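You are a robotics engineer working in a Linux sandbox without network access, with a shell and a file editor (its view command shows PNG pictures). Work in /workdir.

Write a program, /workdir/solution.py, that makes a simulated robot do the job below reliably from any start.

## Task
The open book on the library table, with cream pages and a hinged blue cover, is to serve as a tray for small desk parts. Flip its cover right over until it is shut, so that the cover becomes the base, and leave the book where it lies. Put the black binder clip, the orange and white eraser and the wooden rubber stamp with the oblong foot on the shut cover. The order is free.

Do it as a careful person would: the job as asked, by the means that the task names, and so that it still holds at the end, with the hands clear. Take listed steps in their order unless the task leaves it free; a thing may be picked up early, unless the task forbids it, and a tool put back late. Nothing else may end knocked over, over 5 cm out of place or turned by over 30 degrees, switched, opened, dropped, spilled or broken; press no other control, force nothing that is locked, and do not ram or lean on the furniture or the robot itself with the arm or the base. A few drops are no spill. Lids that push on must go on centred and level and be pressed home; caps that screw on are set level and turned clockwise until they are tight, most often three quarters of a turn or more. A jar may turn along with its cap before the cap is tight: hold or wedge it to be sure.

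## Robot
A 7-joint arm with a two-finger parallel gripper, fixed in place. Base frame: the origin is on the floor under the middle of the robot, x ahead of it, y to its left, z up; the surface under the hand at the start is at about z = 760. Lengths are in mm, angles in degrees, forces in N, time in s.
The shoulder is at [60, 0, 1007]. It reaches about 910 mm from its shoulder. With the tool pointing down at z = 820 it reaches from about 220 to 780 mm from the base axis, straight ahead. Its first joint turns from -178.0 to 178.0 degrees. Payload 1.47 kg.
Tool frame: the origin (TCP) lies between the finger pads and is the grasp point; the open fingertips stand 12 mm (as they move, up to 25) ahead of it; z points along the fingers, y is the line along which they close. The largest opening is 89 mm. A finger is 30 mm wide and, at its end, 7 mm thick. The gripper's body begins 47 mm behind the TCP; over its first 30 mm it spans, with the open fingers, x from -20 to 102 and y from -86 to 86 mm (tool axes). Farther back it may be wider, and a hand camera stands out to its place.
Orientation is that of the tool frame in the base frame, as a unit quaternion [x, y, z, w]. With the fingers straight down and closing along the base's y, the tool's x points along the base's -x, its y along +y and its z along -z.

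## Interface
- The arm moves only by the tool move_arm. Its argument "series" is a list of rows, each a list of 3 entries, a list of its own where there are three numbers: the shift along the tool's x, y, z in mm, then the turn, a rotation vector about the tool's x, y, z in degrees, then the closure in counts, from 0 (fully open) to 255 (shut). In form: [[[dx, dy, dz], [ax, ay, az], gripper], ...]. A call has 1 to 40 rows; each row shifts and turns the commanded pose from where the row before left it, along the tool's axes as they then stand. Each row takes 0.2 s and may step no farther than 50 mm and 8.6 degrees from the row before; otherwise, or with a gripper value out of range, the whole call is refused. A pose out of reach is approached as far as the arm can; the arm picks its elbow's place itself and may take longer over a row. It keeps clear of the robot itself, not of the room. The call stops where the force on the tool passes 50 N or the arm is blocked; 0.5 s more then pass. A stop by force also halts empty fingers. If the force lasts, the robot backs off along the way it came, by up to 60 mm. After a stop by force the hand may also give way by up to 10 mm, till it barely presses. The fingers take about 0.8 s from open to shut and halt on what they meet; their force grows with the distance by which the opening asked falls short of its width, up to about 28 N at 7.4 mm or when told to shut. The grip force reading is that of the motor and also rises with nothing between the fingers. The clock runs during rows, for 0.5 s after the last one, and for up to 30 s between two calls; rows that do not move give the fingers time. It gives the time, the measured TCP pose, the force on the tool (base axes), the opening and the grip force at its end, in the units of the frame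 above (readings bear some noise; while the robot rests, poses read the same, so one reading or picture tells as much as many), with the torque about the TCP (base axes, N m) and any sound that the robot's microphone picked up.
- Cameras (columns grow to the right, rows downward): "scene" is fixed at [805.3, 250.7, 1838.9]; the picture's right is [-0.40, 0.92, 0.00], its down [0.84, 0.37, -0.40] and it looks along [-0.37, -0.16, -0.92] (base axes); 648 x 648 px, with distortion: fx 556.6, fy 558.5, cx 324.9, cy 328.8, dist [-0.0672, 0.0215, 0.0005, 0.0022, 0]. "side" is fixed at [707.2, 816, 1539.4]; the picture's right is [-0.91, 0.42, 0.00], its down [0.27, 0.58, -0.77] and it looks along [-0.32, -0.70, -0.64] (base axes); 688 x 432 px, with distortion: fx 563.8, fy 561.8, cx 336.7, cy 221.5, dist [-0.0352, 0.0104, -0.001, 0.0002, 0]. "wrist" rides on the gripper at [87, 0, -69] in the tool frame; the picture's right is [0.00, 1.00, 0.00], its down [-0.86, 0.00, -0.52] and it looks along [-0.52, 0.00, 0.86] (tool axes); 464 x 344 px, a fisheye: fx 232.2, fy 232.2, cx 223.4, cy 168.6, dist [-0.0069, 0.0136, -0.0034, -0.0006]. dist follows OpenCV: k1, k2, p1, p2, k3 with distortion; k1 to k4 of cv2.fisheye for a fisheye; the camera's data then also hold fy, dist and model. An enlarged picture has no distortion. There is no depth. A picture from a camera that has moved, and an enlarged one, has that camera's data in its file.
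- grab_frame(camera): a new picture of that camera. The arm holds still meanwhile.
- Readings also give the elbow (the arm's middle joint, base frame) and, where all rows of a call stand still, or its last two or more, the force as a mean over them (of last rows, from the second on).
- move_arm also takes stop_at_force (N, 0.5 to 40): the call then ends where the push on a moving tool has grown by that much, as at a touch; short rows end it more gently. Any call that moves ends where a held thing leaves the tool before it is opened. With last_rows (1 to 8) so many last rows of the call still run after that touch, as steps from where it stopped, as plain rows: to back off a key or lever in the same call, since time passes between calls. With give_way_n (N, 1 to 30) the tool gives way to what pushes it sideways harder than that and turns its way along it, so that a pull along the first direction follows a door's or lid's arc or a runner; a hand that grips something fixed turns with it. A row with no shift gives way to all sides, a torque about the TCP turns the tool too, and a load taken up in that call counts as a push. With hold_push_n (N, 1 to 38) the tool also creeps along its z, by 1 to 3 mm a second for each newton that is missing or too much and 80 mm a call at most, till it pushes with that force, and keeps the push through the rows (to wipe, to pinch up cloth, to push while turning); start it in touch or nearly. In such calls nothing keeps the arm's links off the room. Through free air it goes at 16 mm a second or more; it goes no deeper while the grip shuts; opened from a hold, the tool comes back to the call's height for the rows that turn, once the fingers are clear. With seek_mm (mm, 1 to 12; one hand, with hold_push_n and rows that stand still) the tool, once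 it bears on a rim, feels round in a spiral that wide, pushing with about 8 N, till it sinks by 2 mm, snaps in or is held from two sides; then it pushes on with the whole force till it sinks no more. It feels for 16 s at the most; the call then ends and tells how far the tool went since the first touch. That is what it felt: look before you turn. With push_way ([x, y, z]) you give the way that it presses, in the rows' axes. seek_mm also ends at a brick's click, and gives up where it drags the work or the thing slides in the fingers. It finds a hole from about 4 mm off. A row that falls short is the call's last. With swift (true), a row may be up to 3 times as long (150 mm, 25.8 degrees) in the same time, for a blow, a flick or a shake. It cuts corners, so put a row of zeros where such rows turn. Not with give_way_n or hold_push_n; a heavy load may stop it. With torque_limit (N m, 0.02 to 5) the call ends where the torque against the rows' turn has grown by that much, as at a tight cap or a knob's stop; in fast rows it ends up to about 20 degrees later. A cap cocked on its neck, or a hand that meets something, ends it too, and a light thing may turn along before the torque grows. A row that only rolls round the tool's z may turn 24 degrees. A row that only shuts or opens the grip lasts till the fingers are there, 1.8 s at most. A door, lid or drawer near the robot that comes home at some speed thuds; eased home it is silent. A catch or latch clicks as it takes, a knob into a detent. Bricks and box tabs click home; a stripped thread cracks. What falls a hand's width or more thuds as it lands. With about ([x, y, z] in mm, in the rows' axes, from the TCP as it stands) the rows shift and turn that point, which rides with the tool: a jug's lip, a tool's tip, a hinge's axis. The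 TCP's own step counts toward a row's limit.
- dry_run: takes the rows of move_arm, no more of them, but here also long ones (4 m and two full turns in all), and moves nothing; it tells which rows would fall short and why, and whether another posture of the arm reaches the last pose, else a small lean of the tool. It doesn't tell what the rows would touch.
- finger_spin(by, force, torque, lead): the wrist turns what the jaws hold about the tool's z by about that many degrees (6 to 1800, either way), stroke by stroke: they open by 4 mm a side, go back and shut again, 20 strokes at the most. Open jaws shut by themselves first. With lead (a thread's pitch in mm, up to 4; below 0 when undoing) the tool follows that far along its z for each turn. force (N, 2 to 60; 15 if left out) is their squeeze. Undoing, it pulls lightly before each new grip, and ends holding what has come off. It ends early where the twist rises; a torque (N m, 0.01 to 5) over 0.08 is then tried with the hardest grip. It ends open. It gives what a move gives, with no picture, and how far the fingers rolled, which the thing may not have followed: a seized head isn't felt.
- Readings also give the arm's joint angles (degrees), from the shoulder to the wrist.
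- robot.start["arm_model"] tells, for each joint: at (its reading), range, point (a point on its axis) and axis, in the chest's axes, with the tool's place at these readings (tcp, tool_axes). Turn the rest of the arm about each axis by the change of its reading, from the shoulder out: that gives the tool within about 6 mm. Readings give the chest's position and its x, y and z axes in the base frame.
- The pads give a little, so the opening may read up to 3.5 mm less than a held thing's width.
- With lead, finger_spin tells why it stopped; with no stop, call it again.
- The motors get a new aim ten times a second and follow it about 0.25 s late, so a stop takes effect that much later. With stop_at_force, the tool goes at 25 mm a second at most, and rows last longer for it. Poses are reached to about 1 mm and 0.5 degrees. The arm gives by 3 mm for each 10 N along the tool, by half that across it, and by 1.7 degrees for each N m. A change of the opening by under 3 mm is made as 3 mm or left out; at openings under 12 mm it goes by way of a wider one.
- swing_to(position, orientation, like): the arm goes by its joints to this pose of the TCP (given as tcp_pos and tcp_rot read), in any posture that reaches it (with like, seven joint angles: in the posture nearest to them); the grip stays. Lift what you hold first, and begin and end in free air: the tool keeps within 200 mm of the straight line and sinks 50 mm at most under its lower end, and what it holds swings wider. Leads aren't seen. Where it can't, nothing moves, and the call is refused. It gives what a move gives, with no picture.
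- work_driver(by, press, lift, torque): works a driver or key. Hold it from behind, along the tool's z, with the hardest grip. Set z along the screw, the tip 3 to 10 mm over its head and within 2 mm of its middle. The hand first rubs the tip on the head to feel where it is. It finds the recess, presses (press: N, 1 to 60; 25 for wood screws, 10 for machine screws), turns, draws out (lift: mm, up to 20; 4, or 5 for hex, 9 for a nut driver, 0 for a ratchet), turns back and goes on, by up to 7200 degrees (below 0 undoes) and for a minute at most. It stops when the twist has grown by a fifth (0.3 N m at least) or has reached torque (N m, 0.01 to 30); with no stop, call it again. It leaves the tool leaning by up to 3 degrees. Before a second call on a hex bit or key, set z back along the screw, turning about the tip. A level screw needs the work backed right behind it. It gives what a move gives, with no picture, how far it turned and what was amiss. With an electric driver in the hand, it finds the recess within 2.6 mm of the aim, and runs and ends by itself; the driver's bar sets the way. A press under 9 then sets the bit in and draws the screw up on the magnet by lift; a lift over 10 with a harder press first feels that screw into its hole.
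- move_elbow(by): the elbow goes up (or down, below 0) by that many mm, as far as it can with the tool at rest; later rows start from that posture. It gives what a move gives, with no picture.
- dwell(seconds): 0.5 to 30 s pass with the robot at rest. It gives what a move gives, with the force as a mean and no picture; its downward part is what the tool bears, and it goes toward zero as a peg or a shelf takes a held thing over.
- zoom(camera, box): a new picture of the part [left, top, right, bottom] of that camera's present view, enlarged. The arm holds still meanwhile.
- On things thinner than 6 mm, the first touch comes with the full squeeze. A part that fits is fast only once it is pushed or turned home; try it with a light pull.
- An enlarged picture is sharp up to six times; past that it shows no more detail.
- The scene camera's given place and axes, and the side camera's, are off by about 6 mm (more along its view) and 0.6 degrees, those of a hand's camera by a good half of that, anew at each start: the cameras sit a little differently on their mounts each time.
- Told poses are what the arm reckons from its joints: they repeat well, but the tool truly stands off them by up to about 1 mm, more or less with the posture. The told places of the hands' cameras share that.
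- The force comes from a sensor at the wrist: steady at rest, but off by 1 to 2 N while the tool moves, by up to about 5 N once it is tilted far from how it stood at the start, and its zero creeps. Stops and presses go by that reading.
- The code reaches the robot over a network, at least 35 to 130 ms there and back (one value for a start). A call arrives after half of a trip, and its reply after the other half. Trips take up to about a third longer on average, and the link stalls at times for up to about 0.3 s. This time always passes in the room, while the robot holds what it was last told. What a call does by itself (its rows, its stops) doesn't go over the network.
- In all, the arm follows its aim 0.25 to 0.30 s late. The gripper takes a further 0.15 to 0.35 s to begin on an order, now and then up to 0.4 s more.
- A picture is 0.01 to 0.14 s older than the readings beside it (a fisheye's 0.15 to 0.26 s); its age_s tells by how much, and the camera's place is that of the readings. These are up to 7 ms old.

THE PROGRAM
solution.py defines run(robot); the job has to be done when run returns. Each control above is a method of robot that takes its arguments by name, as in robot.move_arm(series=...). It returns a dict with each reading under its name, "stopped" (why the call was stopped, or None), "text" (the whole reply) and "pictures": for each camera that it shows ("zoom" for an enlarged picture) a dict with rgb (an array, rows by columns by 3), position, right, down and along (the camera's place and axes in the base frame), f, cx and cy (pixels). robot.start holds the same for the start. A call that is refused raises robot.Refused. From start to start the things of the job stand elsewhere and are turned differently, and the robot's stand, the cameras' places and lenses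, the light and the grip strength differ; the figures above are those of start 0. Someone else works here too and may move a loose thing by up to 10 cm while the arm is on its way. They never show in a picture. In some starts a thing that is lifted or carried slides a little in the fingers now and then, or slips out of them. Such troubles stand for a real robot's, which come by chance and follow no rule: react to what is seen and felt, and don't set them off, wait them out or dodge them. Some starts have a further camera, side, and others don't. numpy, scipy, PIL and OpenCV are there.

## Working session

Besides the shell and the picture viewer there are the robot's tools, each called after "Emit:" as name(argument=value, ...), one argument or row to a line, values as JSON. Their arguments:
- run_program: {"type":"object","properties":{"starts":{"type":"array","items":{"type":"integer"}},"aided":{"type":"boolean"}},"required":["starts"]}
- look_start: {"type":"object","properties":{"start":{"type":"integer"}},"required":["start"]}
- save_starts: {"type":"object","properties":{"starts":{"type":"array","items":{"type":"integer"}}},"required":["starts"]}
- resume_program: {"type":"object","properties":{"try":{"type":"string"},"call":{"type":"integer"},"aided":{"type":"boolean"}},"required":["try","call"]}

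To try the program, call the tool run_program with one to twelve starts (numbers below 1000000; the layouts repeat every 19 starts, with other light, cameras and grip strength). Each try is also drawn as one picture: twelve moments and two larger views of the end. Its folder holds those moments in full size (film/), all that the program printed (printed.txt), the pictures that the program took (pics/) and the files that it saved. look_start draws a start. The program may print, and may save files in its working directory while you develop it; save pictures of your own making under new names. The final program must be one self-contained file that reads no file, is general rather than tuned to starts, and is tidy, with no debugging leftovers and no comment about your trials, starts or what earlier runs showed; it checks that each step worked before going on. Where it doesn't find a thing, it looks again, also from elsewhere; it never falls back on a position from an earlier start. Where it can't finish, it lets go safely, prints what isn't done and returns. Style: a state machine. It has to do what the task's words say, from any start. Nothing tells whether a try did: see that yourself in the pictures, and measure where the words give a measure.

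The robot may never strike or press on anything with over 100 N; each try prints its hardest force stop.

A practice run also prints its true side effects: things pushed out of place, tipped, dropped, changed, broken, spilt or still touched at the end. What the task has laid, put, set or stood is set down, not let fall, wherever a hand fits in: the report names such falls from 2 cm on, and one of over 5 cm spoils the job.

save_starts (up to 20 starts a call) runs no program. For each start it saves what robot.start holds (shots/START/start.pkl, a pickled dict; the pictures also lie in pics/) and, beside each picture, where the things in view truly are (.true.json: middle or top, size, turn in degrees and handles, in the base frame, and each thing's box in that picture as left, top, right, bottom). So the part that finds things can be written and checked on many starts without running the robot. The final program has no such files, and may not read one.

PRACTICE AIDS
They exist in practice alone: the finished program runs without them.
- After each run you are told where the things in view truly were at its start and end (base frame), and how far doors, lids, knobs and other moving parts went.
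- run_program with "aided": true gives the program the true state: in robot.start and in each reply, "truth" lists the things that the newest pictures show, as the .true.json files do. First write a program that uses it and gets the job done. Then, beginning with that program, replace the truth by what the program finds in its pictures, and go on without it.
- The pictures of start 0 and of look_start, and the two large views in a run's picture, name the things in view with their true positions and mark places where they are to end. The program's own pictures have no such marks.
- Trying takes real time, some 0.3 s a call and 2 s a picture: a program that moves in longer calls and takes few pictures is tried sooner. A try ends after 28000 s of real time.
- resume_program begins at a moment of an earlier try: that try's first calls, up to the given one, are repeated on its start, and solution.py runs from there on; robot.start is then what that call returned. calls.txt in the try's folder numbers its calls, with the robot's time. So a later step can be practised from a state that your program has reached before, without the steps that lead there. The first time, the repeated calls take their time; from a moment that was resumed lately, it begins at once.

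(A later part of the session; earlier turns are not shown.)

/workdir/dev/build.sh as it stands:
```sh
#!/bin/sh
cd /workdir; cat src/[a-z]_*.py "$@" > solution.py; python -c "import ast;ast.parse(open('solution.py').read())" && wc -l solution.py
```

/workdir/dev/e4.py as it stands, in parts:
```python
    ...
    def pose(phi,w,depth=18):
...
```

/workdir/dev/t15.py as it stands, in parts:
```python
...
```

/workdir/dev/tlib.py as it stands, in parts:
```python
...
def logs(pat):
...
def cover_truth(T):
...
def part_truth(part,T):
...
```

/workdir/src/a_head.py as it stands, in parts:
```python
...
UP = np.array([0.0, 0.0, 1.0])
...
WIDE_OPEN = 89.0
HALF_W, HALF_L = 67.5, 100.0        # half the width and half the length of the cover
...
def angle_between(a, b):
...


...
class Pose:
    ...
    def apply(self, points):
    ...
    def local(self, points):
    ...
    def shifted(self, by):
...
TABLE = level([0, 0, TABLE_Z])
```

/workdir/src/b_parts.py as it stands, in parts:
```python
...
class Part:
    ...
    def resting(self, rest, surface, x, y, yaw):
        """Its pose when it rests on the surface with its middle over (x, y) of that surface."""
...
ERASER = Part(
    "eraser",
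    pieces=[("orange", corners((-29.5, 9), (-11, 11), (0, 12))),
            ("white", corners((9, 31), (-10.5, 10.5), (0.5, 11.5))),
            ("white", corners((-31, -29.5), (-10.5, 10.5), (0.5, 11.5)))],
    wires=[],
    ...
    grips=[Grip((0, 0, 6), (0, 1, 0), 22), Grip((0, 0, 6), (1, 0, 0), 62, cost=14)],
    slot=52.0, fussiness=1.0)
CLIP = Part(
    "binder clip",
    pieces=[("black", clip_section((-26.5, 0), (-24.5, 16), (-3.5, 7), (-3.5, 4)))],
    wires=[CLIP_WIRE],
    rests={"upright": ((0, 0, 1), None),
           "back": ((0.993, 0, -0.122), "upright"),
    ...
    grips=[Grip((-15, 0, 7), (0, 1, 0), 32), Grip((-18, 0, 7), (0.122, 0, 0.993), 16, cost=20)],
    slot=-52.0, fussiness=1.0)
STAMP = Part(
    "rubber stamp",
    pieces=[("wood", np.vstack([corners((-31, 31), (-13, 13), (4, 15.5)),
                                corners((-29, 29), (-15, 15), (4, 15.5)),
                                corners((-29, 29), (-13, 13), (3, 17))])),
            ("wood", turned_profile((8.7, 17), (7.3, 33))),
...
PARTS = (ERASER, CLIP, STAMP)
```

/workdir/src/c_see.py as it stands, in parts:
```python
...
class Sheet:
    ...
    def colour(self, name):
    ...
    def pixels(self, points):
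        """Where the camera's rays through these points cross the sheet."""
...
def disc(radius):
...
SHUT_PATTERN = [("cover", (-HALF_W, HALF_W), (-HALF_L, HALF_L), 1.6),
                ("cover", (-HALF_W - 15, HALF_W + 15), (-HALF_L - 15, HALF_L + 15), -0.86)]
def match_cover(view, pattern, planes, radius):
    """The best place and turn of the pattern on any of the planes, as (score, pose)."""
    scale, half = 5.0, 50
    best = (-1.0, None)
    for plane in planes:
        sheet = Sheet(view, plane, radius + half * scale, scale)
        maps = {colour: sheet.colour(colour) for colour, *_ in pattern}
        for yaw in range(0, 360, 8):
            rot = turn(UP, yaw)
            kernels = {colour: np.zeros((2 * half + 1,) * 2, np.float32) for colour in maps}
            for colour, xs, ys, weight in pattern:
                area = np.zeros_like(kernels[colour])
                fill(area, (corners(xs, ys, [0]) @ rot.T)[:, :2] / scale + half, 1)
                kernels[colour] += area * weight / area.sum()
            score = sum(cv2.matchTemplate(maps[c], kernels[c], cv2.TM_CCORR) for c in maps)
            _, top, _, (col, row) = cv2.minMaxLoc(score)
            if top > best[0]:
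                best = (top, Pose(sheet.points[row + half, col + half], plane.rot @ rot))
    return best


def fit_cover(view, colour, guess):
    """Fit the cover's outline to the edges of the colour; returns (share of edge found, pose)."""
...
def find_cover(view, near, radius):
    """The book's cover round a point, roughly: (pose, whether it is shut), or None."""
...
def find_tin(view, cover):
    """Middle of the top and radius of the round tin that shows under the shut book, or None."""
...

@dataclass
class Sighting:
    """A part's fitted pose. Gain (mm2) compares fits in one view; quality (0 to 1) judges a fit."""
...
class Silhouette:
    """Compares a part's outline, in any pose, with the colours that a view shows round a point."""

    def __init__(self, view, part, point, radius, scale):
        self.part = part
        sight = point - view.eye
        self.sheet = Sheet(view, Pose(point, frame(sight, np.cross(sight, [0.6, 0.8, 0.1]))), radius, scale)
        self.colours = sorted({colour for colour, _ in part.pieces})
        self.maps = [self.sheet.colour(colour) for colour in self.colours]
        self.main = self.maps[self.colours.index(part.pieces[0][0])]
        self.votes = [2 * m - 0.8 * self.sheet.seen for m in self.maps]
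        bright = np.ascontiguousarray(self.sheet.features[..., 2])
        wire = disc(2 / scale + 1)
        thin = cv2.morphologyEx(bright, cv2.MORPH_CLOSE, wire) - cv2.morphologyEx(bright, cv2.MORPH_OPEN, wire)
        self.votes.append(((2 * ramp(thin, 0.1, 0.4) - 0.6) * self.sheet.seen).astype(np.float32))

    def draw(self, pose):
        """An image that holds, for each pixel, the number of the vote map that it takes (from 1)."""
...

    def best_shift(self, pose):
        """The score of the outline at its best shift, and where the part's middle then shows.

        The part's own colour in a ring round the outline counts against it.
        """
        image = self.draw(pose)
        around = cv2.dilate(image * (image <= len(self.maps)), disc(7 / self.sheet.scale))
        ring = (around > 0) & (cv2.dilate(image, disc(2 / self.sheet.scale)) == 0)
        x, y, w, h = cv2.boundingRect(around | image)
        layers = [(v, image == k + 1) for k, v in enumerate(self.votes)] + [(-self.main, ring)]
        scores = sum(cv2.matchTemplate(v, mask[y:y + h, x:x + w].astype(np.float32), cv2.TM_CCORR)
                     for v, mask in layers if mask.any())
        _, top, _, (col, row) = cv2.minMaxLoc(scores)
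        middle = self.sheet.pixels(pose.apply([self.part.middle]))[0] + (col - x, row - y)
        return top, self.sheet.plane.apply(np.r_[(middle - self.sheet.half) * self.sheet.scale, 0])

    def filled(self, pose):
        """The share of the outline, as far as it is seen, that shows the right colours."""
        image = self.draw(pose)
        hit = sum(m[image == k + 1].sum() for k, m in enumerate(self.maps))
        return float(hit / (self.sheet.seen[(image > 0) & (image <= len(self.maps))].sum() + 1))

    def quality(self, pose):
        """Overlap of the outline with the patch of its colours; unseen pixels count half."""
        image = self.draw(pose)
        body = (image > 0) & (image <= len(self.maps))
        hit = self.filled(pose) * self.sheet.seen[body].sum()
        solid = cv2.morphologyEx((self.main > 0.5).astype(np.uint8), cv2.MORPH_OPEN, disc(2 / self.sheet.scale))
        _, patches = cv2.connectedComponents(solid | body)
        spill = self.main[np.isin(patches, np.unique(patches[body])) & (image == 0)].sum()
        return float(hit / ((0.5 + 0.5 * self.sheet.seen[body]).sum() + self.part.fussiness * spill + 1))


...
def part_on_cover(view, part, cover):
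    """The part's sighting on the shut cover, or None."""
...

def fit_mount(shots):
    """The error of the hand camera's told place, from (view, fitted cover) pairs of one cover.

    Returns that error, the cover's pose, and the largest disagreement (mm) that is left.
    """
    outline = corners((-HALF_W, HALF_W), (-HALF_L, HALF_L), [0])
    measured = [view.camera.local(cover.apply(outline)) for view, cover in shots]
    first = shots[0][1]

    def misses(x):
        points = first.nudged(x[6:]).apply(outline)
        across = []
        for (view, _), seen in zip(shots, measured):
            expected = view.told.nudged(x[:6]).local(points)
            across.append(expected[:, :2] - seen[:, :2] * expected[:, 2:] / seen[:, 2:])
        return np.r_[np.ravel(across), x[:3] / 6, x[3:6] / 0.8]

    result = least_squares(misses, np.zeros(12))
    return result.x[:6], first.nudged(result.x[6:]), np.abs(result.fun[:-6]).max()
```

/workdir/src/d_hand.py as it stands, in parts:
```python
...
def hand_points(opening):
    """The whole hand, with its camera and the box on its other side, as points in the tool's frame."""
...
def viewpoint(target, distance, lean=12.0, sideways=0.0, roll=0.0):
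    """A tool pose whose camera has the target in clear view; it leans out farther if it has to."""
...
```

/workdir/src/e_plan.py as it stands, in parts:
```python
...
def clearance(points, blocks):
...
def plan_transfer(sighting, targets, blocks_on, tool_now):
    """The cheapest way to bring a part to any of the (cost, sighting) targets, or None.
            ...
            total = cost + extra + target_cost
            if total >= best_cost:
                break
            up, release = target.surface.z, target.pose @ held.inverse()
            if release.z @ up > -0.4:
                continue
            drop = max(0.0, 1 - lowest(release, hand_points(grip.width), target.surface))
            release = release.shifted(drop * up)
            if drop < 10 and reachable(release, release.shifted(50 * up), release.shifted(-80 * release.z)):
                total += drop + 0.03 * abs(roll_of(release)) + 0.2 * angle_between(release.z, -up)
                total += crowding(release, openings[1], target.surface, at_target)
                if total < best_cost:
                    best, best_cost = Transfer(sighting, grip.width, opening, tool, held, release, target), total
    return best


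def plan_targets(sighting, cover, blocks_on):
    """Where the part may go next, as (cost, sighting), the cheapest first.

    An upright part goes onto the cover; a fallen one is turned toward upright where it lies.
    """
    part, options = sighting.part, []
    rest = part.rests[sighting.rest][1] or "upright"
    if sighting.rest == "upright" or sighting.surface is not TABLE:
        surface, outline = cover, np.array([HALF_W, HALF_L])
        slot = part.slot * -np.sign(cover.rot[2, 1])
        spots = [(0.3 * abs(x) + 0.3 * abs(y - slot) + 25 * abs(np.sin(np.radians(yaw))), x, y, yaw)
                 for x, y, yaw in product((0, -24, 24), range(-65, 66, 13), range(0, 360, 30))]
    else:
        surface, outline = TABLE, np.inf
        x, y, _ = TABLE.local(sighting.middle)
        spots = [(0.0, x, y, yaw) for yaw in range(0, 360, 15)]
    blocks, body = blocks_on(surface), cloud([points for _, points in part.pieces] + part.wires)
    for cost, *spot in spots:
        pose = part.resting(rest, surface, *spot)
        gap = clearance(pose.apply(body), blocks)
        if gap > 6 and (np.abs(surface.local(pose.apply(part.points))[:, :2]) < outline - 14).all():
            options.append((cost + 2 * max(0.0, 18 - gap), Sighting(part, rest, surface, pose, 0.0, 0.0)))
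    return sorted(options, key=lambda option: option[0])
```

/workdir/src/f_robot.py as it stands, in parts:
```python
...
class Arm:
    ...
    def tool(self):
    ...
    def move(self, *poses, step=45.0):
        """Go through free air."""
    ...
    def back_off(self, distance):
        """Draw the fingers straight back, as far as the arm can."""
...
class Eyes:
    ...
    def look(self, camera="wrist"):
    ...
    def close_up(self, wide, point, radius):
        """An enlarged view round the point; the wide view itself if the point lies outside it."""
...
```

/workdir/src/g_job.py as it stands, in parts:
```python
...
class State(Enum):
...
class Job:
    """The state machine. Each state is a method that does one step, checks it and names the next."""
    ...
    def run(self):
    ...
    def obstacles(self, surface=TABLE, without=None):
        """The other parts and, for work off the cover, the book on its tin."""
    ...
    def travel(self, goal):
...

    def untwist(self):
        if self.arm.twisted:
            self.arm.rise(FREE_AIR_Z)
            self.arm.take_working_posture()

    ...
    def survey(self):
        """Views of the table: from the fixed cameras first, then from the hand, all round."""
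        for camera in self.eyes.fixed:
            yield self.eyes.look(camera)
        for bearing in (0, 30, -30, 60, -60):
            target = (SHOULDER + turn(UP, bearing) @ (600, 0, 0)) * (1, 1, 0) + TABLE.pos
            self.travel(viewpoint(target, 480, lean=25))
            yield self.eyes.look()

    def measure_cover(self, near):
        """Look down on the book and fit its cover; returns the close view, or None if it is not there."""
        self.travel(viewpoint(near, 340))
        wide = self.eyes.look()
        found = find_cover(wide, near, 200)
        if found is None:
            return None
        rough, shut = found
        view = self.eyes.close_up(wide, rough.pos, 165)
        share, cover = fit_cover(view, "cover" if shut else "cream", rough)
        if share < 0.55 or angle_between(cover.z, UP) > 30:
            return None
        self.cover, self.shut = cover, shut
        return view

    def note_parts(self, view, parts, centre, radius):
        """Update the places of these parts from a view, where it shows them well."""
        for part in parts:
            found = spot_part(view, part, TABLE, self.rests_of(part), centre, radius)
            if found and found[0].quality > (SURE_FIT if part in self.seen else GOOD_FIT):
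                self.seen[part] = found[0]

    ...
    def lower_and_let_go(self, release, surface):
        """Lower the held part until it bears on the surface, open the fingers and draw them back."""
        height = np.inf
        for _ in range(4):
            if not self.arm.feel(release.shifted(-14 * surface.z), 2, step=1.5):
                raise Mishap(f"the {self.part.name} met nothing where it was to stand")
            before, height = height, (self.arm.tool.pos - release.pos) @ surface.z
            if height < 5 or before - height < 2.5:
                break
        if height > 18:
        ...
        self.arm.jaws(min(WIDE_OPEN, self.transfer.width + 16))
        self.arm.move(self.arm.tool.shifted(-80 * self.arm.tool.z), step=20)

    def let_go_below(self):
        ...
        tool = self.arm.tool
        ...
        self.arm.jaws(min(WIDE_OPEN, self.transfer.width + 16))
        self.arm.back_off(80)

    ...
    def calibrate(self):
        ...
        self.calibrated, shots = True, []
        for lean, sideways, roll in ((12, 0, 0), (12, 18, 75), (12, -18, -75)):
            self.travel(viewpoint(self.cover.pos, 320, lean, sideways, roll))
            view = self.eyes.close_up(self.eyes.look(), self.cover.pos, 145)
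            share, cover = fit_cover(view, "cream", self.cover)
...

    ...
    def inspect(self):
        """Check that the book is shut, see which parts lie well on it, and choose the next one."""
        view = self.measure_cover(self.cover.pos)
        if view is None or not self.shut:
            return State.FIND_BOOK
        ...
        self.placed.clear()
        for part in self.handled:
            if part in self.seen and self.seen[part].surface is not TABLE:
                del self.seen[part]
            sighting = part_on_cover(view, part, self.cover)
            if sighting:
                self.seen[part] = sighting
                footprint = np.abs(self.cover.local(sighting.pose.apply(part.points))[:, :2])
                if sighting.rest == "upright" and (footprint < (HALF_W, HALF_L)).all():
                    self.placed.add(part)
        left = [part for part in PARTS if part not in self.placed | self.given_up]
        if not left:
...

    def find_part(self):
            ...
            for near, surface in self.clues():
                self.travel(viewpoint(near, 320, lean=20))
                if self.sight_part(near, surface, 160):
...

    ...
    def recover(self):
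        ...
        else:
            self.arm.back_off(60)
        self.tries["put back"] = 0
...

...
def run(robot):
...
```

```bash
cd /workdir; sed -E 's/F \[[^]]*\]//; s/q \[[^]]*\]//' runs/015_start15/lines.txt | grep -vE "cpu|move_arm 1 " | awk '/>> carry binder/{f=1} f' | head -75 | cut -c1-220; echo; sed -E 's/F \[[^]]*\]//; s/q \[[^]]*\]//' runs/015_start10/lines.txt | grep -E "fit |plan|>> (in|fi)|cover err" | cut -c1-220
```

```text
>> carry binder clip call 68 pic 31
   call 69 move_arm 17 121.9 [553.4, 138.7, 828.8]  w 0.0  stopped in row 4: the held thing left the tool; the commanded pose is now the measured one 
>> recover binder clip call 69 pic 31
   call 70 move_arm 5 123.6 [552.8, 144.4, 888.9]  w 0.0   
>> inspect call 71 pic 31
   call 72 move_arm 12 128.6 [386.6, 321.5, 1136.1]  w 88.8   
   fit_cover cover 0.94 [4.9, 5.0, 3.4] [-0.4, 1.2, 1.4]
   fit binder clip upright q0.23 [290.3, 254.1, 925.7] [('uprigh', 828), ('back', 614), ('left e', 505)] ('err', [-231.7, 195.1, 157.7], 'tilt', 0)
   fit binder clip back q0.38 [351.4, 395.6, 916.9] [('back', 221), ('left e', 145), ('right ', 134)] ('err', [-170.6, 336.6, 148.9], 'tilt', 0)
   fit binder clip back q0.38 [352.0, 396.5, 916.7] [('back', 220), ('left e', 138), ('right ', 129)] ('err', [-170.0, 337.5, 148.7], 'tilt', 0)
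   fit eraser upright q0.90 [454.1, 386.4, 878.4] [('uprigh', 1560), ('left s', 1238), ('right ', 1238)] ('err', [0.1, 0.4, -0.6], 'tilt', 12)
   cover err [-0.4, 1.2, 1.4] shut True mount [1.2, -0.8, 3.9, -0.1, 0.1, -0.0] tin ([374.6, 337.1, 848.4], 97) ['eraser']
>> find_part binder clip call 75 pic 34
   call 76 move_arm 8 134.0 [493.9, 224.9, 991.9]  w 88.8   
   fit binder clip upright q0.48 [444.8, 334.0, 768.0] [('uprigh', 899), ('back', 701), ('right ', 640)] ('err', [-77.2, 275.0, 0.0], 'tilt', 0)
   fit binder clip upright q0.27 [420.3, 286.2, 768.0] [('uprigh', 974), ('back', 741), ('right ', 544)] ('err', [-101.7, 227.2, 0.0], 'tilt', 0)
   call 81 move_arm 7 137.9 [497.8, 117.9, 1002.2]  w 88.8   
   fit binder clip upright q0.82 [522.5, 59.4, 768.0] [('uprigh', 696), ('back', 570), ('left e', 354)] ('err', [0.5, 0.4, 0.0], 'tilt', 0)
>> aim binder clip call 83 pic 40
   call 85 move_arm 11 143.6 [526.9, 75.3, 877.2]  w 59.9   
   fit binder clip upright q0.95 [522.7, 58.4, 768.0] [('uprigh', 1024), ('back', 794), ('left e', 642)] ('err', [0.7, -0.6, 0.0], 'tilt', 0)
   plan w 32 60 tilt 6 roll -31 86 over -247 -> upright [0.0, -52.0, 8.0]
>> aim binder clip call 87 pic 42
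   call 89 move_arm 4 147.3 [525.9, 76.2, 877.9]  w 59.9   
   plan w 32 60 tilt 6 roll -34 86 over -248 -> upright [0.0, -52.0, 8.0]
>> grip binder clip call 89 pic 42
   call 90 move_arm 19 151.8 [532.8, 69.3, 789.0]  w 59.9   
>> carry binder clip call 92 pic 43
   call 93 move_arm 27 160.1 [399.0, 309.2, 944.9]  w 32.7   
>> set_down binder clip call 93 pic 43
   call 94 move_arm 26 164.3 [395.2, 307.1, 921.2]  w 32.7  stopped in row 18: the force on the tool changed by as much as was asked; the commanded pose now lies on the row's line, as far along as the tool got 
   call 96 move_arm 5 167.3 [410.0, 315.2, 999.6]  w 48.3   
>> inspect call 97 pic 43
   call 98 move_arm 22 173.9 [385.4, 321.1, 1136.0]  w 88.3   
   fit_cover cover 0.95 [4.8, 4.9, 3.3] [-0.6, 0.1, 1.3]
   fit binder clip upright q0.95 [381.3, 314.7, 901.7] [('uprigh', 950), ('back', 630), ('right ', 380)] ('err', [0.3, -0.3, 0.7], 'tilt', 12)
   fit eraser upright q0.89 [454.3, 386.2, 878.2] [('uprigh', 1510), ('left s', 1219), ('right ', 1219)] ('err', [0.3, 0.2, -0.8], 'tilt', 12)
   cover err [-0.6, 0.1, 1.3] shut True mount [1.2, -0.8, 3.9, -0.1, 0.1, -0.0] tin ([374.4, 337.0, 848.3], 97) ['binder clip', 'eraser']
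>> find_part rubber stamp call 101 pic 46
   call 102 move_arm 15 179.9 [532.7, 7.5, 1024.5]  w 88.3   
   fit rubber stamp upright q0.95 [604.1, 9.2, 799.0] [('uprigh', 1906)] ('err', [0.1, -0.8, 0.0], 'tilt', 0)
>> aim rubber stamp call 104 pic 48
   call 106 move_arm 6 184.1 [604.4, 9.5, 916.5]  w 59.1   
   fit rubber stamp upright q0.89 [602.7, 9.5, 799.0] [('uprigh', 2124)] ('err', [-1.3, -0.5, 0.0], 'tilt', 0)
   plan w 31 59 tilt 0 roll -2 -47 over -163 -> upright [0.0, 0.0, 39.0]
>> aim rubber stamp call 108 pic 50
   call 110 move_arm 4 187.3 [602.6, 8.5, 916.7]  w 59.1   
   plan w 31 59 tilt 0 roll 1 -47 over -165 -> upright [0.0, 0.0, 39.0]
>> grip rubber stamp call 110 pic 50
   call 111 move_arm 19 191.8 [602.7, 10.9, 827.4]  w 59.1   
>> carry rubber stamp call 113 pic 51
   call 114 move_arm 19 198.2 [433.1, 360.5, 971.4]  w 30.8   
>> set_down rubber stamp call 114 pic 51
   call 115 move_arm 26 202.3 [430.2, 358.5, 949.5]  w 30.8  stopped in row 17: the force on the tool changed by as much as was asked; the commanded pose now lies on the row's line, as far along as the tool got 
   call 117 move_arm 4 205.3 [444.3, 365.8, 1027.2]  w 47.2   
>> inspect call 118 pic 51
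   call 119 move_arm 14 210.5 [386.6, 320.6, 1136.0]  w 88.8   
   fit_cover cover 0.77 [-13.0, -14.6, -46.0] [-63.6, -64.5, -138.0]
   fit binder clip upright q0.49 [356.3, 282.0, 751.4] [('uprigh', 914), ('back', 668), ('right ', 477)] ('err', [-24.7, -33.0, -149.6], 'tilt', 12)
   fit binder clip upright q0.17 [205.0, 245.8, 783.5] [('uprigh', 900), ('back', 700), ('right ', 593)] ('err', [-176.0, -69.2, -117.5], 'tilt', 12)
   fit binder clip upright q0.12 [222.4, 161.0, 782.0] [('uprigh', 997), ('back', 758), ('right ', 611)] ('err', [-158.6, -154.0, -119.0], 'tilt', 12)
   fit rubber stamp label down q0.26 [418.0, 359.7, 744.6] [('label ', 2716), ('uprigh', 2590), ('short ', 2010)] ('err', [-14.0, -1.3, -174.4], 'tilt', 12)
   fit rubber stamp label down q0.26 [416.7, 359.7, 744.9] [('label ', 2723), ('uprigh', 2601), ('short ', 2011)] ('err', [-15.3, -1.3, -174.1], 'tilt', 12)
   cover err [-63.6, -64.5, -138.0] shut True mount [1.2, -0.8, 3.9, -0.1, 0.1, -0.0] tin ([349.9, 324.9, 709.0], 134) []
>> find_part eraser call 122 pic 54
   call 124 move_arm 6 217.9 [438.9, 357.8, 997.3]  w 88.8   
   fit eraser upright q0.53 [441.3, 375.1, 766.0] [('uprigh', 1661), ('left s', 1141), ('right ', 1141)] ('err', [-12.7, -10.9, -113.0], 'tilt', 12)
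   call 128 move_arm 7 221.0 [359.6, 405.4, 989.8]  w 88.8   
   fit eraser upright q0.51 [491.7, 345.1, 766.0] [('uprigh', 1395), ('sleeve', 1154), ('left s', 961)] ('err', [37.7, -40.9, -113.0], 'tilt', 12)
   call 131 move_arm 18 226.1 [545.4, 0.8, 1136.5]  w 88.8   
   call 133 move_arm 20 231.2 [366.4, 453.5, 992.0]  w 88.8   
   fit eraser upright q0.55 [488.8, 316.0, 766.0] [('uprigh', 1377), ('sleeve', 1317), ('left s', 1081)] ('err', [34.8, -70.0, -113.0], 'tilt', 12)
   call 136 move_arm 11 234.8 [478.7, 241.1, 1135.4]  w 88.8   
   call 138 move_arm 9 237.6 [385.6, 369.7, 989.9]  w 88.8   
   fit eraser upright q0.50 [471.7, 364.6, 766.0] [('uprigh', 1517), ('left s', 900), ('right ', 900)] ('err', [17.7, -21.4, -113.0], 'tilt', 12)

>> find_book call 3 pic 1
   cover err [0.6, -6.5, -3.0] shut False mount [0.0, 0.0, 0.0, 0.0, 0.0, 0.0] tin None []
   cover err [0.4, -0.6, 1.1] shut False mount [-2.5, -2.9, -5.3, 0.0, -0.3, -0.2] tin None []
>> inspect call 25 pic 11
   cover err [0.8, 0.9, 0.8] shut True mount [-2.5, -2.9, -5.3, 0.0, -0.3, -0.2] tin ([444.7, 337.1, 847.8], 96) []
>> find_part eraser call 30 pic 14
   fit eraser upright q0.94 [589.5, 180.4, 766.0] [('uprigh', 1588)] ('err', [0.5, -0.6, 0.0], 'tilt', 0)
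   fit eraser upright q0.85 [589.2, 180.4, 766.0] [('uprigh', 1266)] ('err', [0.2, -0.6, 0.0], 'tilt', 0)
   plan w 22 50 tilt 0 roll 65 84 over -152 -> upright [-0.0, 26.0, 6.0]
   plan w 22 50 tilt 0 roll 67 84 over -152 -> upright [-0.0, 26.0, 6.0]
>> inspect call 47 pic 19
   fit eraser upright q0.91 [506.4, 370.6, 882.4] [('uprigh', 1554), ('left s', 1132), ('right ', 1132)] ('err', [0.4, -0.4, -1.6], 'tilt', 12)
   cover err [0.6, 0.4, 0.5] shut True mount [-2.5, -2.9, -5.3, 0.0, -0.3, -0.2] tin ([446.2, 337.3, 847.5], 97) ['eraser']
>> find_part binder clip call 51 pic 22
   fit binder clip upright q0.89 [554.0, 69.5, 768.0] [('uprigh', 861)] ('err', [2.0, -0.5, 0.0], 'tilt', 0)
   fit binder clip upright q0.18 [502.2, 11.7, 768.0] [('uprigh', 1054)] ('err', [-49.8, -58.3, 0.0], 'tilt', 0)
   fit binder clip upright q0.18 [503.5, 10.5, 768.0] [('uprigh', 1103)] ('err', [-48.5, -59.5, 0.0], 'tilt', 0)
   plan w 32 60 tilt 0 roll 14 82 over -198 -> upright [0.0, -52.0, 8.0]
>> find_part binder clip call 59 pic 27
   fit binder clip upright q0.90 [553.4, 69.3, 768.0] [('uprigh', 866)] ('err', [1.4, -0.7, 0.0], 'tilt', 0)
   fit binder clip upright q0.92 [553.2, 71.0, 768.0] [('uprigh', 1253)] ('err', [1.2, 1.0, 0.0], 'tilt', 0)
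   plan w 32 60 tilt 0 roll 14 82 over -199 -> upright [0.0, -52.0, 8.0]
   plan w 32 60 tilt 0 roll 21 82 over -199 -> upright [0.0, -52.0, 8.0]
>> inspect call 76 pic 32
   fit binder clip upright q0.89 [453.4, 314.8, 901.8] [('uprigh', 953), ('back', 627), ('right ', 383)] ('err', [1.4, -0.2, 0.8], 'tilt', 12)
   fit eraser upright q0.91 [506.4, 370.8, 882.5] [('uprigh', 1562), ('left s', 1151), ('right ', 1151)] ('err', [0.4, -0.2, -1.5], 'tilt', 12)
   cover err [0.6, 0.6, 0.7] shut True mount [-2.5, -2.9, -5.3, 0.0, -0.3, -0.2] tin ([446.2, 337.5, 847.7], 97) ['binder clip', 'eraser']
>> find_part rubber stamp call 80 pic 35
   fit rubber stamp upright q0.96 [851.9, -17.1, 799.0] [('uprigh', 1933)] ('err', [0.9, -0.1, 0.0], 'tilt', 0)
   fit rubber stamp upright q0.96 [852.0, -17.3, 799.0] [('uprigh', 1871)] ('err', [1.0, -0.3, 0.0], 'tilt', 0)
   plan w 31 59 tilt 25 roll -2 60 over -19 -> upright [-0.0, -13.0, 39.0]
   plan w 31 59 tilt 25 roll -2 60 over -19 -> upright [-0.0, -13.0, 39.0]
>> inspect call 98 pic 40
   fit binder clip upright q0.87 [453.8, 315.5, 901.6] [('uprigh', 961), ('back', 637), ('left e', 398)] ('err', [1.8, 0.5, 0.6], 'tilt', 12)
   fit eraser upright q0.90 [506.8, 371.2, 882.2] [('uprigh', 1531), ('left s', 1145), ('right ', 1145)] ('err', [0.8, 0.2, -1.8], 'tilt', 12)
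   fit rubber stamp upright q0.86 [490.5, 345.2, 922.5] [('uprigh', 1692), ('short ', 983), ('label ', 717)] ('err', [0.5, 0.2, -0.5], 'tilt', 12)
   cover err [0.7, 0.7, 0.6] shut True mount [-2.5, -2.9, -5.3, 0.0, -0.3, -0.2] tin ([445.7, 337.3, 847.6], 97) ['binder clip', 'eraser', 'rubber stamp']
```

```bash
cd /workdir/dev && cat > show.py <<'E'
import pickle,cv2,numpy as np,sys
def show(items,cols=3,name='/workdir/pics/c3_a.png',w=464):
    out=[]
    for f,idx in items:
        L=pickle.load(open(f'/workdir/runs/{f}/log.pkl','rb'))
        if isinstance(idx,str): idx=[i for i,l in enumerate(L) if l[0]==idx]
        for k in idx:
            i=L[k][1]['rgb']; s=w/max(i.shape[:2]); i=cv2.resize(i,None,fx=s,fy=s,interpolation=cv2.INTER_AREA); c=np.zeros((w,w,3),np.uint8); c[:i.shape[0],:i.shape[1]]=i[:w,:w]
            cv2.putText(c,f'{k} {L[k][0]}',(3,15),0,0.5,(255,255,0)); out.append(c)
    while len(out)%cols: out.append(out[0]*0)
    cv2.imwrite(name,np.vstack([np.hstack(out[k:k+cols]) for k in range(0,len(out),cols)])[...,::-1])
if __name__=='__main__':
    a=sys.argv[1:]; show([(f,eval(i) if i[0]=='[' else i) for f,i in zip(a[::2],a[1::2])])
E
python show.py 015_start15 "inspect zoom"
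```

```text
(no output)
```

View /workdir/pics/c3_a.png

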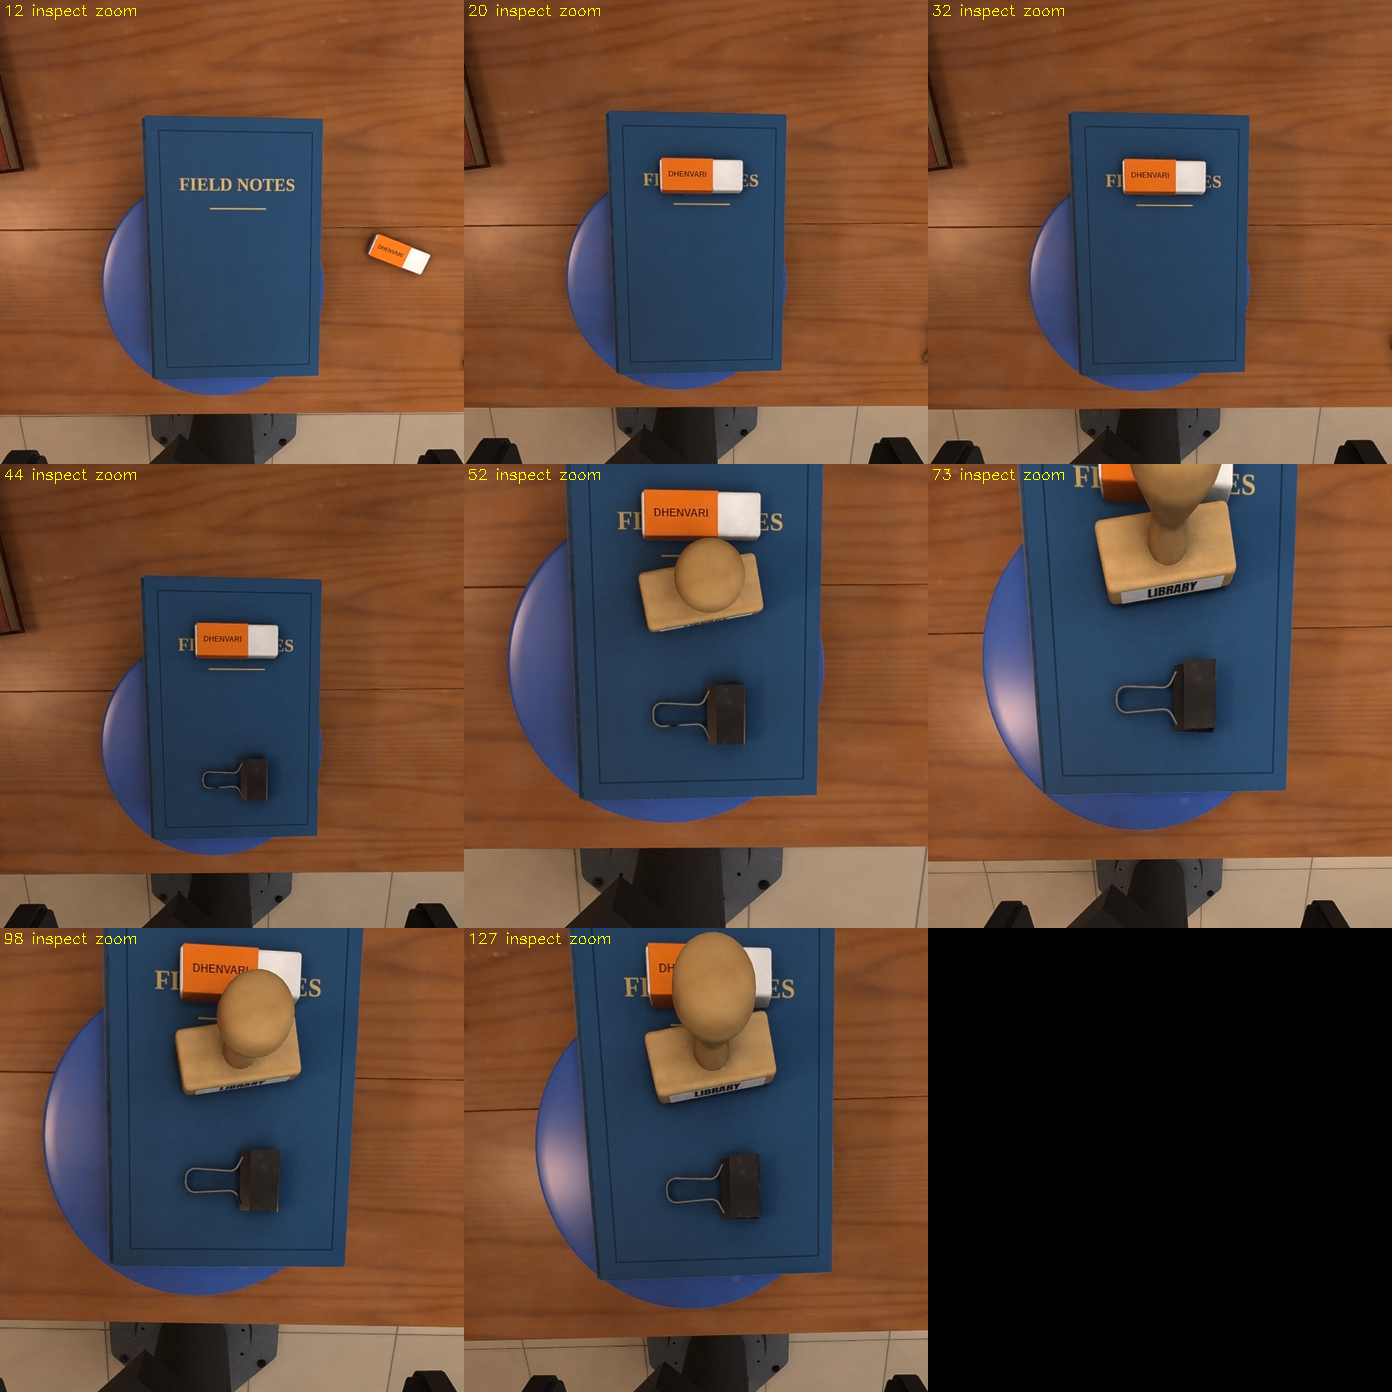

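```bash
cd /workdir && python - <<'E'
def sub(f,a,b):
    s=open(f).read(); assert s.count(a)==1,(f,a,s.count(a)); open(f,'w').write(s.replace(a,b))
def cut(f,a,b,new):
    s=open(f).read(); i=s.index(a); j=s.index(b,i); open(f,'w').write(s[:i]+new+s[j:])
B='src/b_parts.py'; C='src/c_see.py'; E='src/e_plan.py'; F='src/f_robot.py'; G='src/g_job.py'
cut(C,'    def best_shift','    def filled','''    def best_shift(self, pose):
        """The gain at the best shift of the outline within the sheet, and where the middle then shows."""
        image = self.draw(pose)
        x, y, w, h = cv2.boundingRect(image)
        image = image[y:y + h, x:x + w]
        gains = sum(cv2.matchTemplate(v, (image == k + 1).astype(np.float32), cv2.TM_CCORR)
                    for k, v in enumerate(self.votes) if (image == k + 1).any())
        _, top, _, (col, row) = cv2.minMaxLoc(gains)
        middle = self.sheet.pixels(pose.apply([self.part.middle]))[0] + (col - x, row - y)
        return top, self.sheet.plane.apply(np.r_[(middle - self.sheet.half) * self.sheet.scale, 0])

''')
sub(C,'''        self.main = self.maps[self.colours.index(part.pieces[0][0])]
''','''        self.main = self.maps[self.colours.index(part.pieces[0][0])]
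        self.solid = cv2.morphologyEx((self.main > 0.5).astype(np.uint8), cv2.MORPH_OPEN, disc(2 / scale))
        _, patches = cv2.connectedComponents(cv2.dilate(self.solid, disc(5 / scale)))
        central = patches[np.linalg.norm(self.sheet.points - point, axis=2) < 22]
        self.main[~np.isin(patches, np.unique(central)) & (patches > 0)] = 0
''')
sub(C,'''        solid = cv2.morphologyEx((self.main > 0.5).astype(np.uint8), cv2.MORPH_OPEN, disc(2 / self.sheet.scale))
        _, patches = cv2.connectedComponents(solid | body)
''','''        _, patches = cv2.connectedComponents(self.solid | body)
''')
sub(C,'''    """Compares a part's outline, in any pose, with the colours that a view shows round a point."""
''','''    """Compares a part's outline, in any pose, with the colours that a view shows round a point.

    Patches of the part's main colour that do not come near the point belong to other things.
    """
''')
sub(C,'''        maps = {colour: sheet.colour(colour) for colour, *_ in pattern}
''','''        maps = {colour: sheet.colour(colour) for colour, *_ in pattern}
        if pattern is SHUT_PATTERN:     # close the holes that parts on the cover leave in its colour
            maps["cover"] = cv2.morphologyEx(maps["cover"], cv2.MORPH_CLOSE, disc(40 / scale))
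''')
sub(B,'slot=52.0','slot=56.0'); sub(B,'slot=-52.0','slot=-56.0')
sub(E,'0.3 * abs(x) + 0.3 * abs(y - slot)','0.4 * abs(x) + 0.6 * abs(y - slot)')
sub(E,'range(-65, 66, 13)','range(-70, 71, 14)')
sub(E,'release.shifted(-80 * release.z)','release.shifted(-RETREAT * release.z)')
sub(E,'''@dataclass
class Transfer:''','''RETREAT = 55.0      # how far the fingers draw back from a part that they have let go


@dataclass
class Transfer:''')
sub(G,'self.arm.move(self.arm.tool.shifted(-80 * self.arm.tool.z), step=20)','self.arm.back_off(RETREAT)')
sub(G,'self.arm.back_off(80)','self.arm.back_off(RETREAT)')
s=open(G).read().replace('back_off(60)','back_off(RETREAT)'); open(G,'w').write(s)
sub(G,'''    def untwist(self):''','''    def go_and_face(self, target, distance, **direction):
        """Bring the hand's camera to bear on the target, from farther off if anything is in the way."""
        shape, blocks = hand_points(WIDE_OPEN), self.obstacles()
        while clearance(viewpoint(target, distance, **direction).apply(shape), blocks) < 45:
            distance += 30
        self.travel(viewpoint(target, distance, **direction))

    def untwist(self):''')
sub(G,'self.travel(viewpoint(target, 480, lean=25))','self.go_and_face(target, 480, lean=25)')
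sub(G,'self.travel(viewpoint(near, 320, lean=20))','self.go_and_face(near, 320, lean=20)')
sub(G,'''        for lean, sideways, roll in ((12, 0, 0), (12, 18, 75), (12, -18, -75)):
            self.travel(viewpoint(self.cover.pos, 320, lean, sideways, roll))
''','''        for sideways, roll in ((0, 0), (18, 75), (-18, -75)):
            self.go_and_face(self.cover.pos, 320, sideways=sideways, roll=roll)
''')
cut(G,'    def measure_cover','    def note_parts','''    def measure_cover(self, near, **direction):
        """Look down on the book and fit its cover; returns the close view, or None if it is not there."""
        self.go_and_face(near, 340, **direction)
        wide = self.eyes.look()

        def guesses():
            if self.cover is not None:
                yield self.cover, self.shut
            yield from filter(None, [find_cover(wide, near, 200)])

        for rough, shut in guesses():
            view = self.eyes.close_up(wide, rough.pos, 165)
            share, cover = fit_cover(view, "cover" if shut else "cream", rough)
            if share > 0.55 and angle_between(cover.z, UP) < 30:
                self.cover, self.shut = cover, shut
                return view
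        return None

''')
cut(G,'        view = self.measure_cover(self.cover.pos)\n        if view is None','        left = [part','''        expected = {part for part, sighting in self.seen.items() if sighting.surface is not TABLE}
        found = {}
        for sideways, lean in ((0, 12), (25, 12), (-25, 12), (0, -10)):
            view = self.measure_cover(self.cover.pos, sideways=sideways, lean=lean)
            if view is None or not self.shut:
                return State.FIND_BOOK
            self.tin = self.tin or find_tin(view, self.cover)
            for part in self.handled - set(found):
                sighting = part_on_cover(view, part, self.cover)
                if sighting:
                    found[part] = sighting
            if expected <= set(found):
                break
        self.seen = {part: sighting for part, sighting in self.seen.items() if part not in expected} | found
        self.placed = {part for part, sighting in found.items() if lies_well(sighting)}
''')
sub(C,'''def fit_mount(shots):''','''def lies_well(sighting):
    """Whether a part on the cover is the right way up, with all of it inside the cover's edges."""
    footprint = sighting.surface.local(sighting.pose.apply(sighting.part.points))[:, :2]
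    return sighting.rest == "upright" and (np.abs(footprint) < (HALF_W, HALF_L)).all()


def fit_mount(shots):''')
E
cd dev; python t15.py; cat > t16.py <<'E'
from tlib import *
# rough cover match + on-cover on all inspect pictures
n=0
for d,tag,mk,T in logs(sys.argv[1]):
    if tag not in('inspect','inspect zoom') or 'book cover' not in T: continue
    v=mk(); t=cover_truth(T)
    if tag=='inspect':
        r=find_cover(v,t.pos,200); e=r and t.local(r[0].pos)
        if not r or not r[1] or np.abs(e[:2]).max()>15 or abs(e[2])>35: print(d,'ROUGH',r and (r[1],e.round()))
        continue
    q,c=fit_cover(v,'cover',t); out=[]; n+=1; bad=q<0.8
    for part in PARTS:
        tr=part_truth(part,T); on=tr is not None and tr[0][2]>860
        s=part_on_cover(v,part,c)
        bad|= bool(s)!=on or bool(s and (s.quality<0.75 or s.rest!='upright' or np.linalg.norm((s.middle-tr[0])[:2])>4))
        out.append(f"{part.name[:4]} {'ON' if on else '--'} "+(f'{s.rest[:4]} {s.quality:.2f} {np.linalg.norm((s.middle-tr[0])[:2]) if tr else -1:.0f}' if s else ''))
    if bad: print(d,round(q,2),' | '.join(out))
print(n)
E
python t16.py '/workdir/runs/015*/log.pkl' & python t16.py '/workdir/runs/01[34]*/log.pkl'; wait
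```

```text
013_start8 [-22. -24.   0.] [-0. -1.  0.] -1 0.9 1109 1062
013_start8 [-22. -22.   0.] [ 0. -0.  0.] -1 0.9 1099 1078
013_start8 [-22. -22.   0.] [-0. -1.  0.] -1 0.84 1122 1096
013_start8 [4. 4. 0.] [-0. -1.  0.] -1 0.9 930 898
013_start8 [3. 5. 0.] [-0. -1.  0.] -1 0.92 939 911
013_start8 [3. 6. 0.] [-0. -1.  0.] -1 0.91 950 927
013_start8 [-22. -21.   0.] [-0. -0.  0.] -1 0.92 1095 1091
013_start8 [-21. -22.   0.] [-0. -1.  0.] -1 0.79 1130 1109
013_start8 [4. 5. 0.] [-0. -0.  0.] -1 0.88 943 928
013_start8 [3. 6. 0.] [-0. -1.  0.] -1 0.83 965 945
014_start8 [-21. -23.   0.] [-0. -1.  0.] -1 0.84 1127 1104
015_start15 0.71 eras ON upri 0.87 1 | bind ON upri 0.92 2 | rubb ON upri 0.89 1
015_start15 ROUGH (True, array([  8., -31., -99.]))
015_start15 0.63 eras ON  | bind ON upri 0.73 2 | rubb ON 
015_start15 0.7 eras ON left 0.68 1 | bind ON upri 0.90 1 | rubb ON upri 0.86 0
015_start15 ROUGH (True, array([   1.,  -38., -101.]))
015_start15 0.7 eras ON  | bind ON upri 0.90 1 | rubb ON upri 0.87 1
40
noref /workdir/runs/013_start4/log.pkl shut_cover
52
```

```bash
cd /workdir && python - <<'E'
def sub(f,a,b):
    s=open(f).read(); assert s.count(a)==1,(f,a,s.count(a)); open(f,'w').write(s.replace(a,b))
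G='src/g_job.py'
sub(G,'''            for part in self.handled - set(found):
                sighting = part_on_cover(view, part, self.cover)
                if sighting:
                    found[part] = sighting
            if expected <= set(found):
                break
''','''            for part in self.handled:
                sighting = part_on_cover(view, part, self.cover)
                if sighting and (part not in found or sighting.quality > found[part].quality):
                    found[part] = sighting
            if expected <= set(found) and all(map(lies_well, found.values())):
                break
''')
E
cat > dev/x1.py <<'E'


# experiment: lay each part down in a fallen rest first (table or cover), then let the job right it
def experiment(job):
    global plan_targets
    rng = np.random.default_rng(int(abs(job.arm.tool.pos.sum() * 10)))
    real = plan_targets; done = set(); choice = {}
    for p in PARTS:
        rests = {ERASER: ['left side', 'sleeve end', 'right side'], CLIP: ['back'], STAMP: ['label up', 'label down', 'short side']}[p]
        choice[p] = (rests[rng.integers(len(rests))], rng.random() < ON_COVER)
    print({p.name: c for p, c in choice.items()})
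    def fake(sighting, cover, blocks_on):
        p = sighting.part
        if p in done: return real(sighting, cover, blocks_on)
        rest, on = choice[p]
        keep = p.rests['upright']; p.rests['upright'] = (keep[0], rest)
        if on: t = real(sighting, cover, blocks_on)
        else:
            x, y, _ = TABLE.local(sighting.middle)
            t = [(0.0, Sighting(p, rest, TABLE, p.resting(rest, TABLE, x, y, yaw), 0, 0)) for yaw in range(0, 360, 15)]
        p.rests['upright'] = keep
        if t and plan_transfer(sighting, t, blocks_on, job.arm.tool): return t
        print('cannot lay', p.name); done.add(p); return real(sighting, cover, blocks_on)
    plan_targets = fake
    sd = Job.set_down
    def set_down(self):
        done.add(self.part); return sd(self)
    Job.set_down = set_down
    job.run()
ON_COVER = 0.0
E
dev/build.sh dev/hook.py dev/x1.py; cat > dev/tr.sh <<'E'
#!/bin/sh
# compact trace: tr.sh RUN [start pattern] [lines]
sed -E 's/F \[[^]]*\]//; s/q \[[^]]*\]//; s/; the commanded pose.*//; s/changed by as much as was asked//' /workdir/runs/$1/lines.txt | grep -vE "cpu|move_arm 1 |mount|fit_cover" | awk "/${2:-.}/{f=1} f" | head -${3:-60} | cut -c1-200
E
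chmod +x dev/tr.sh
```

```text
1525 solution.py
```

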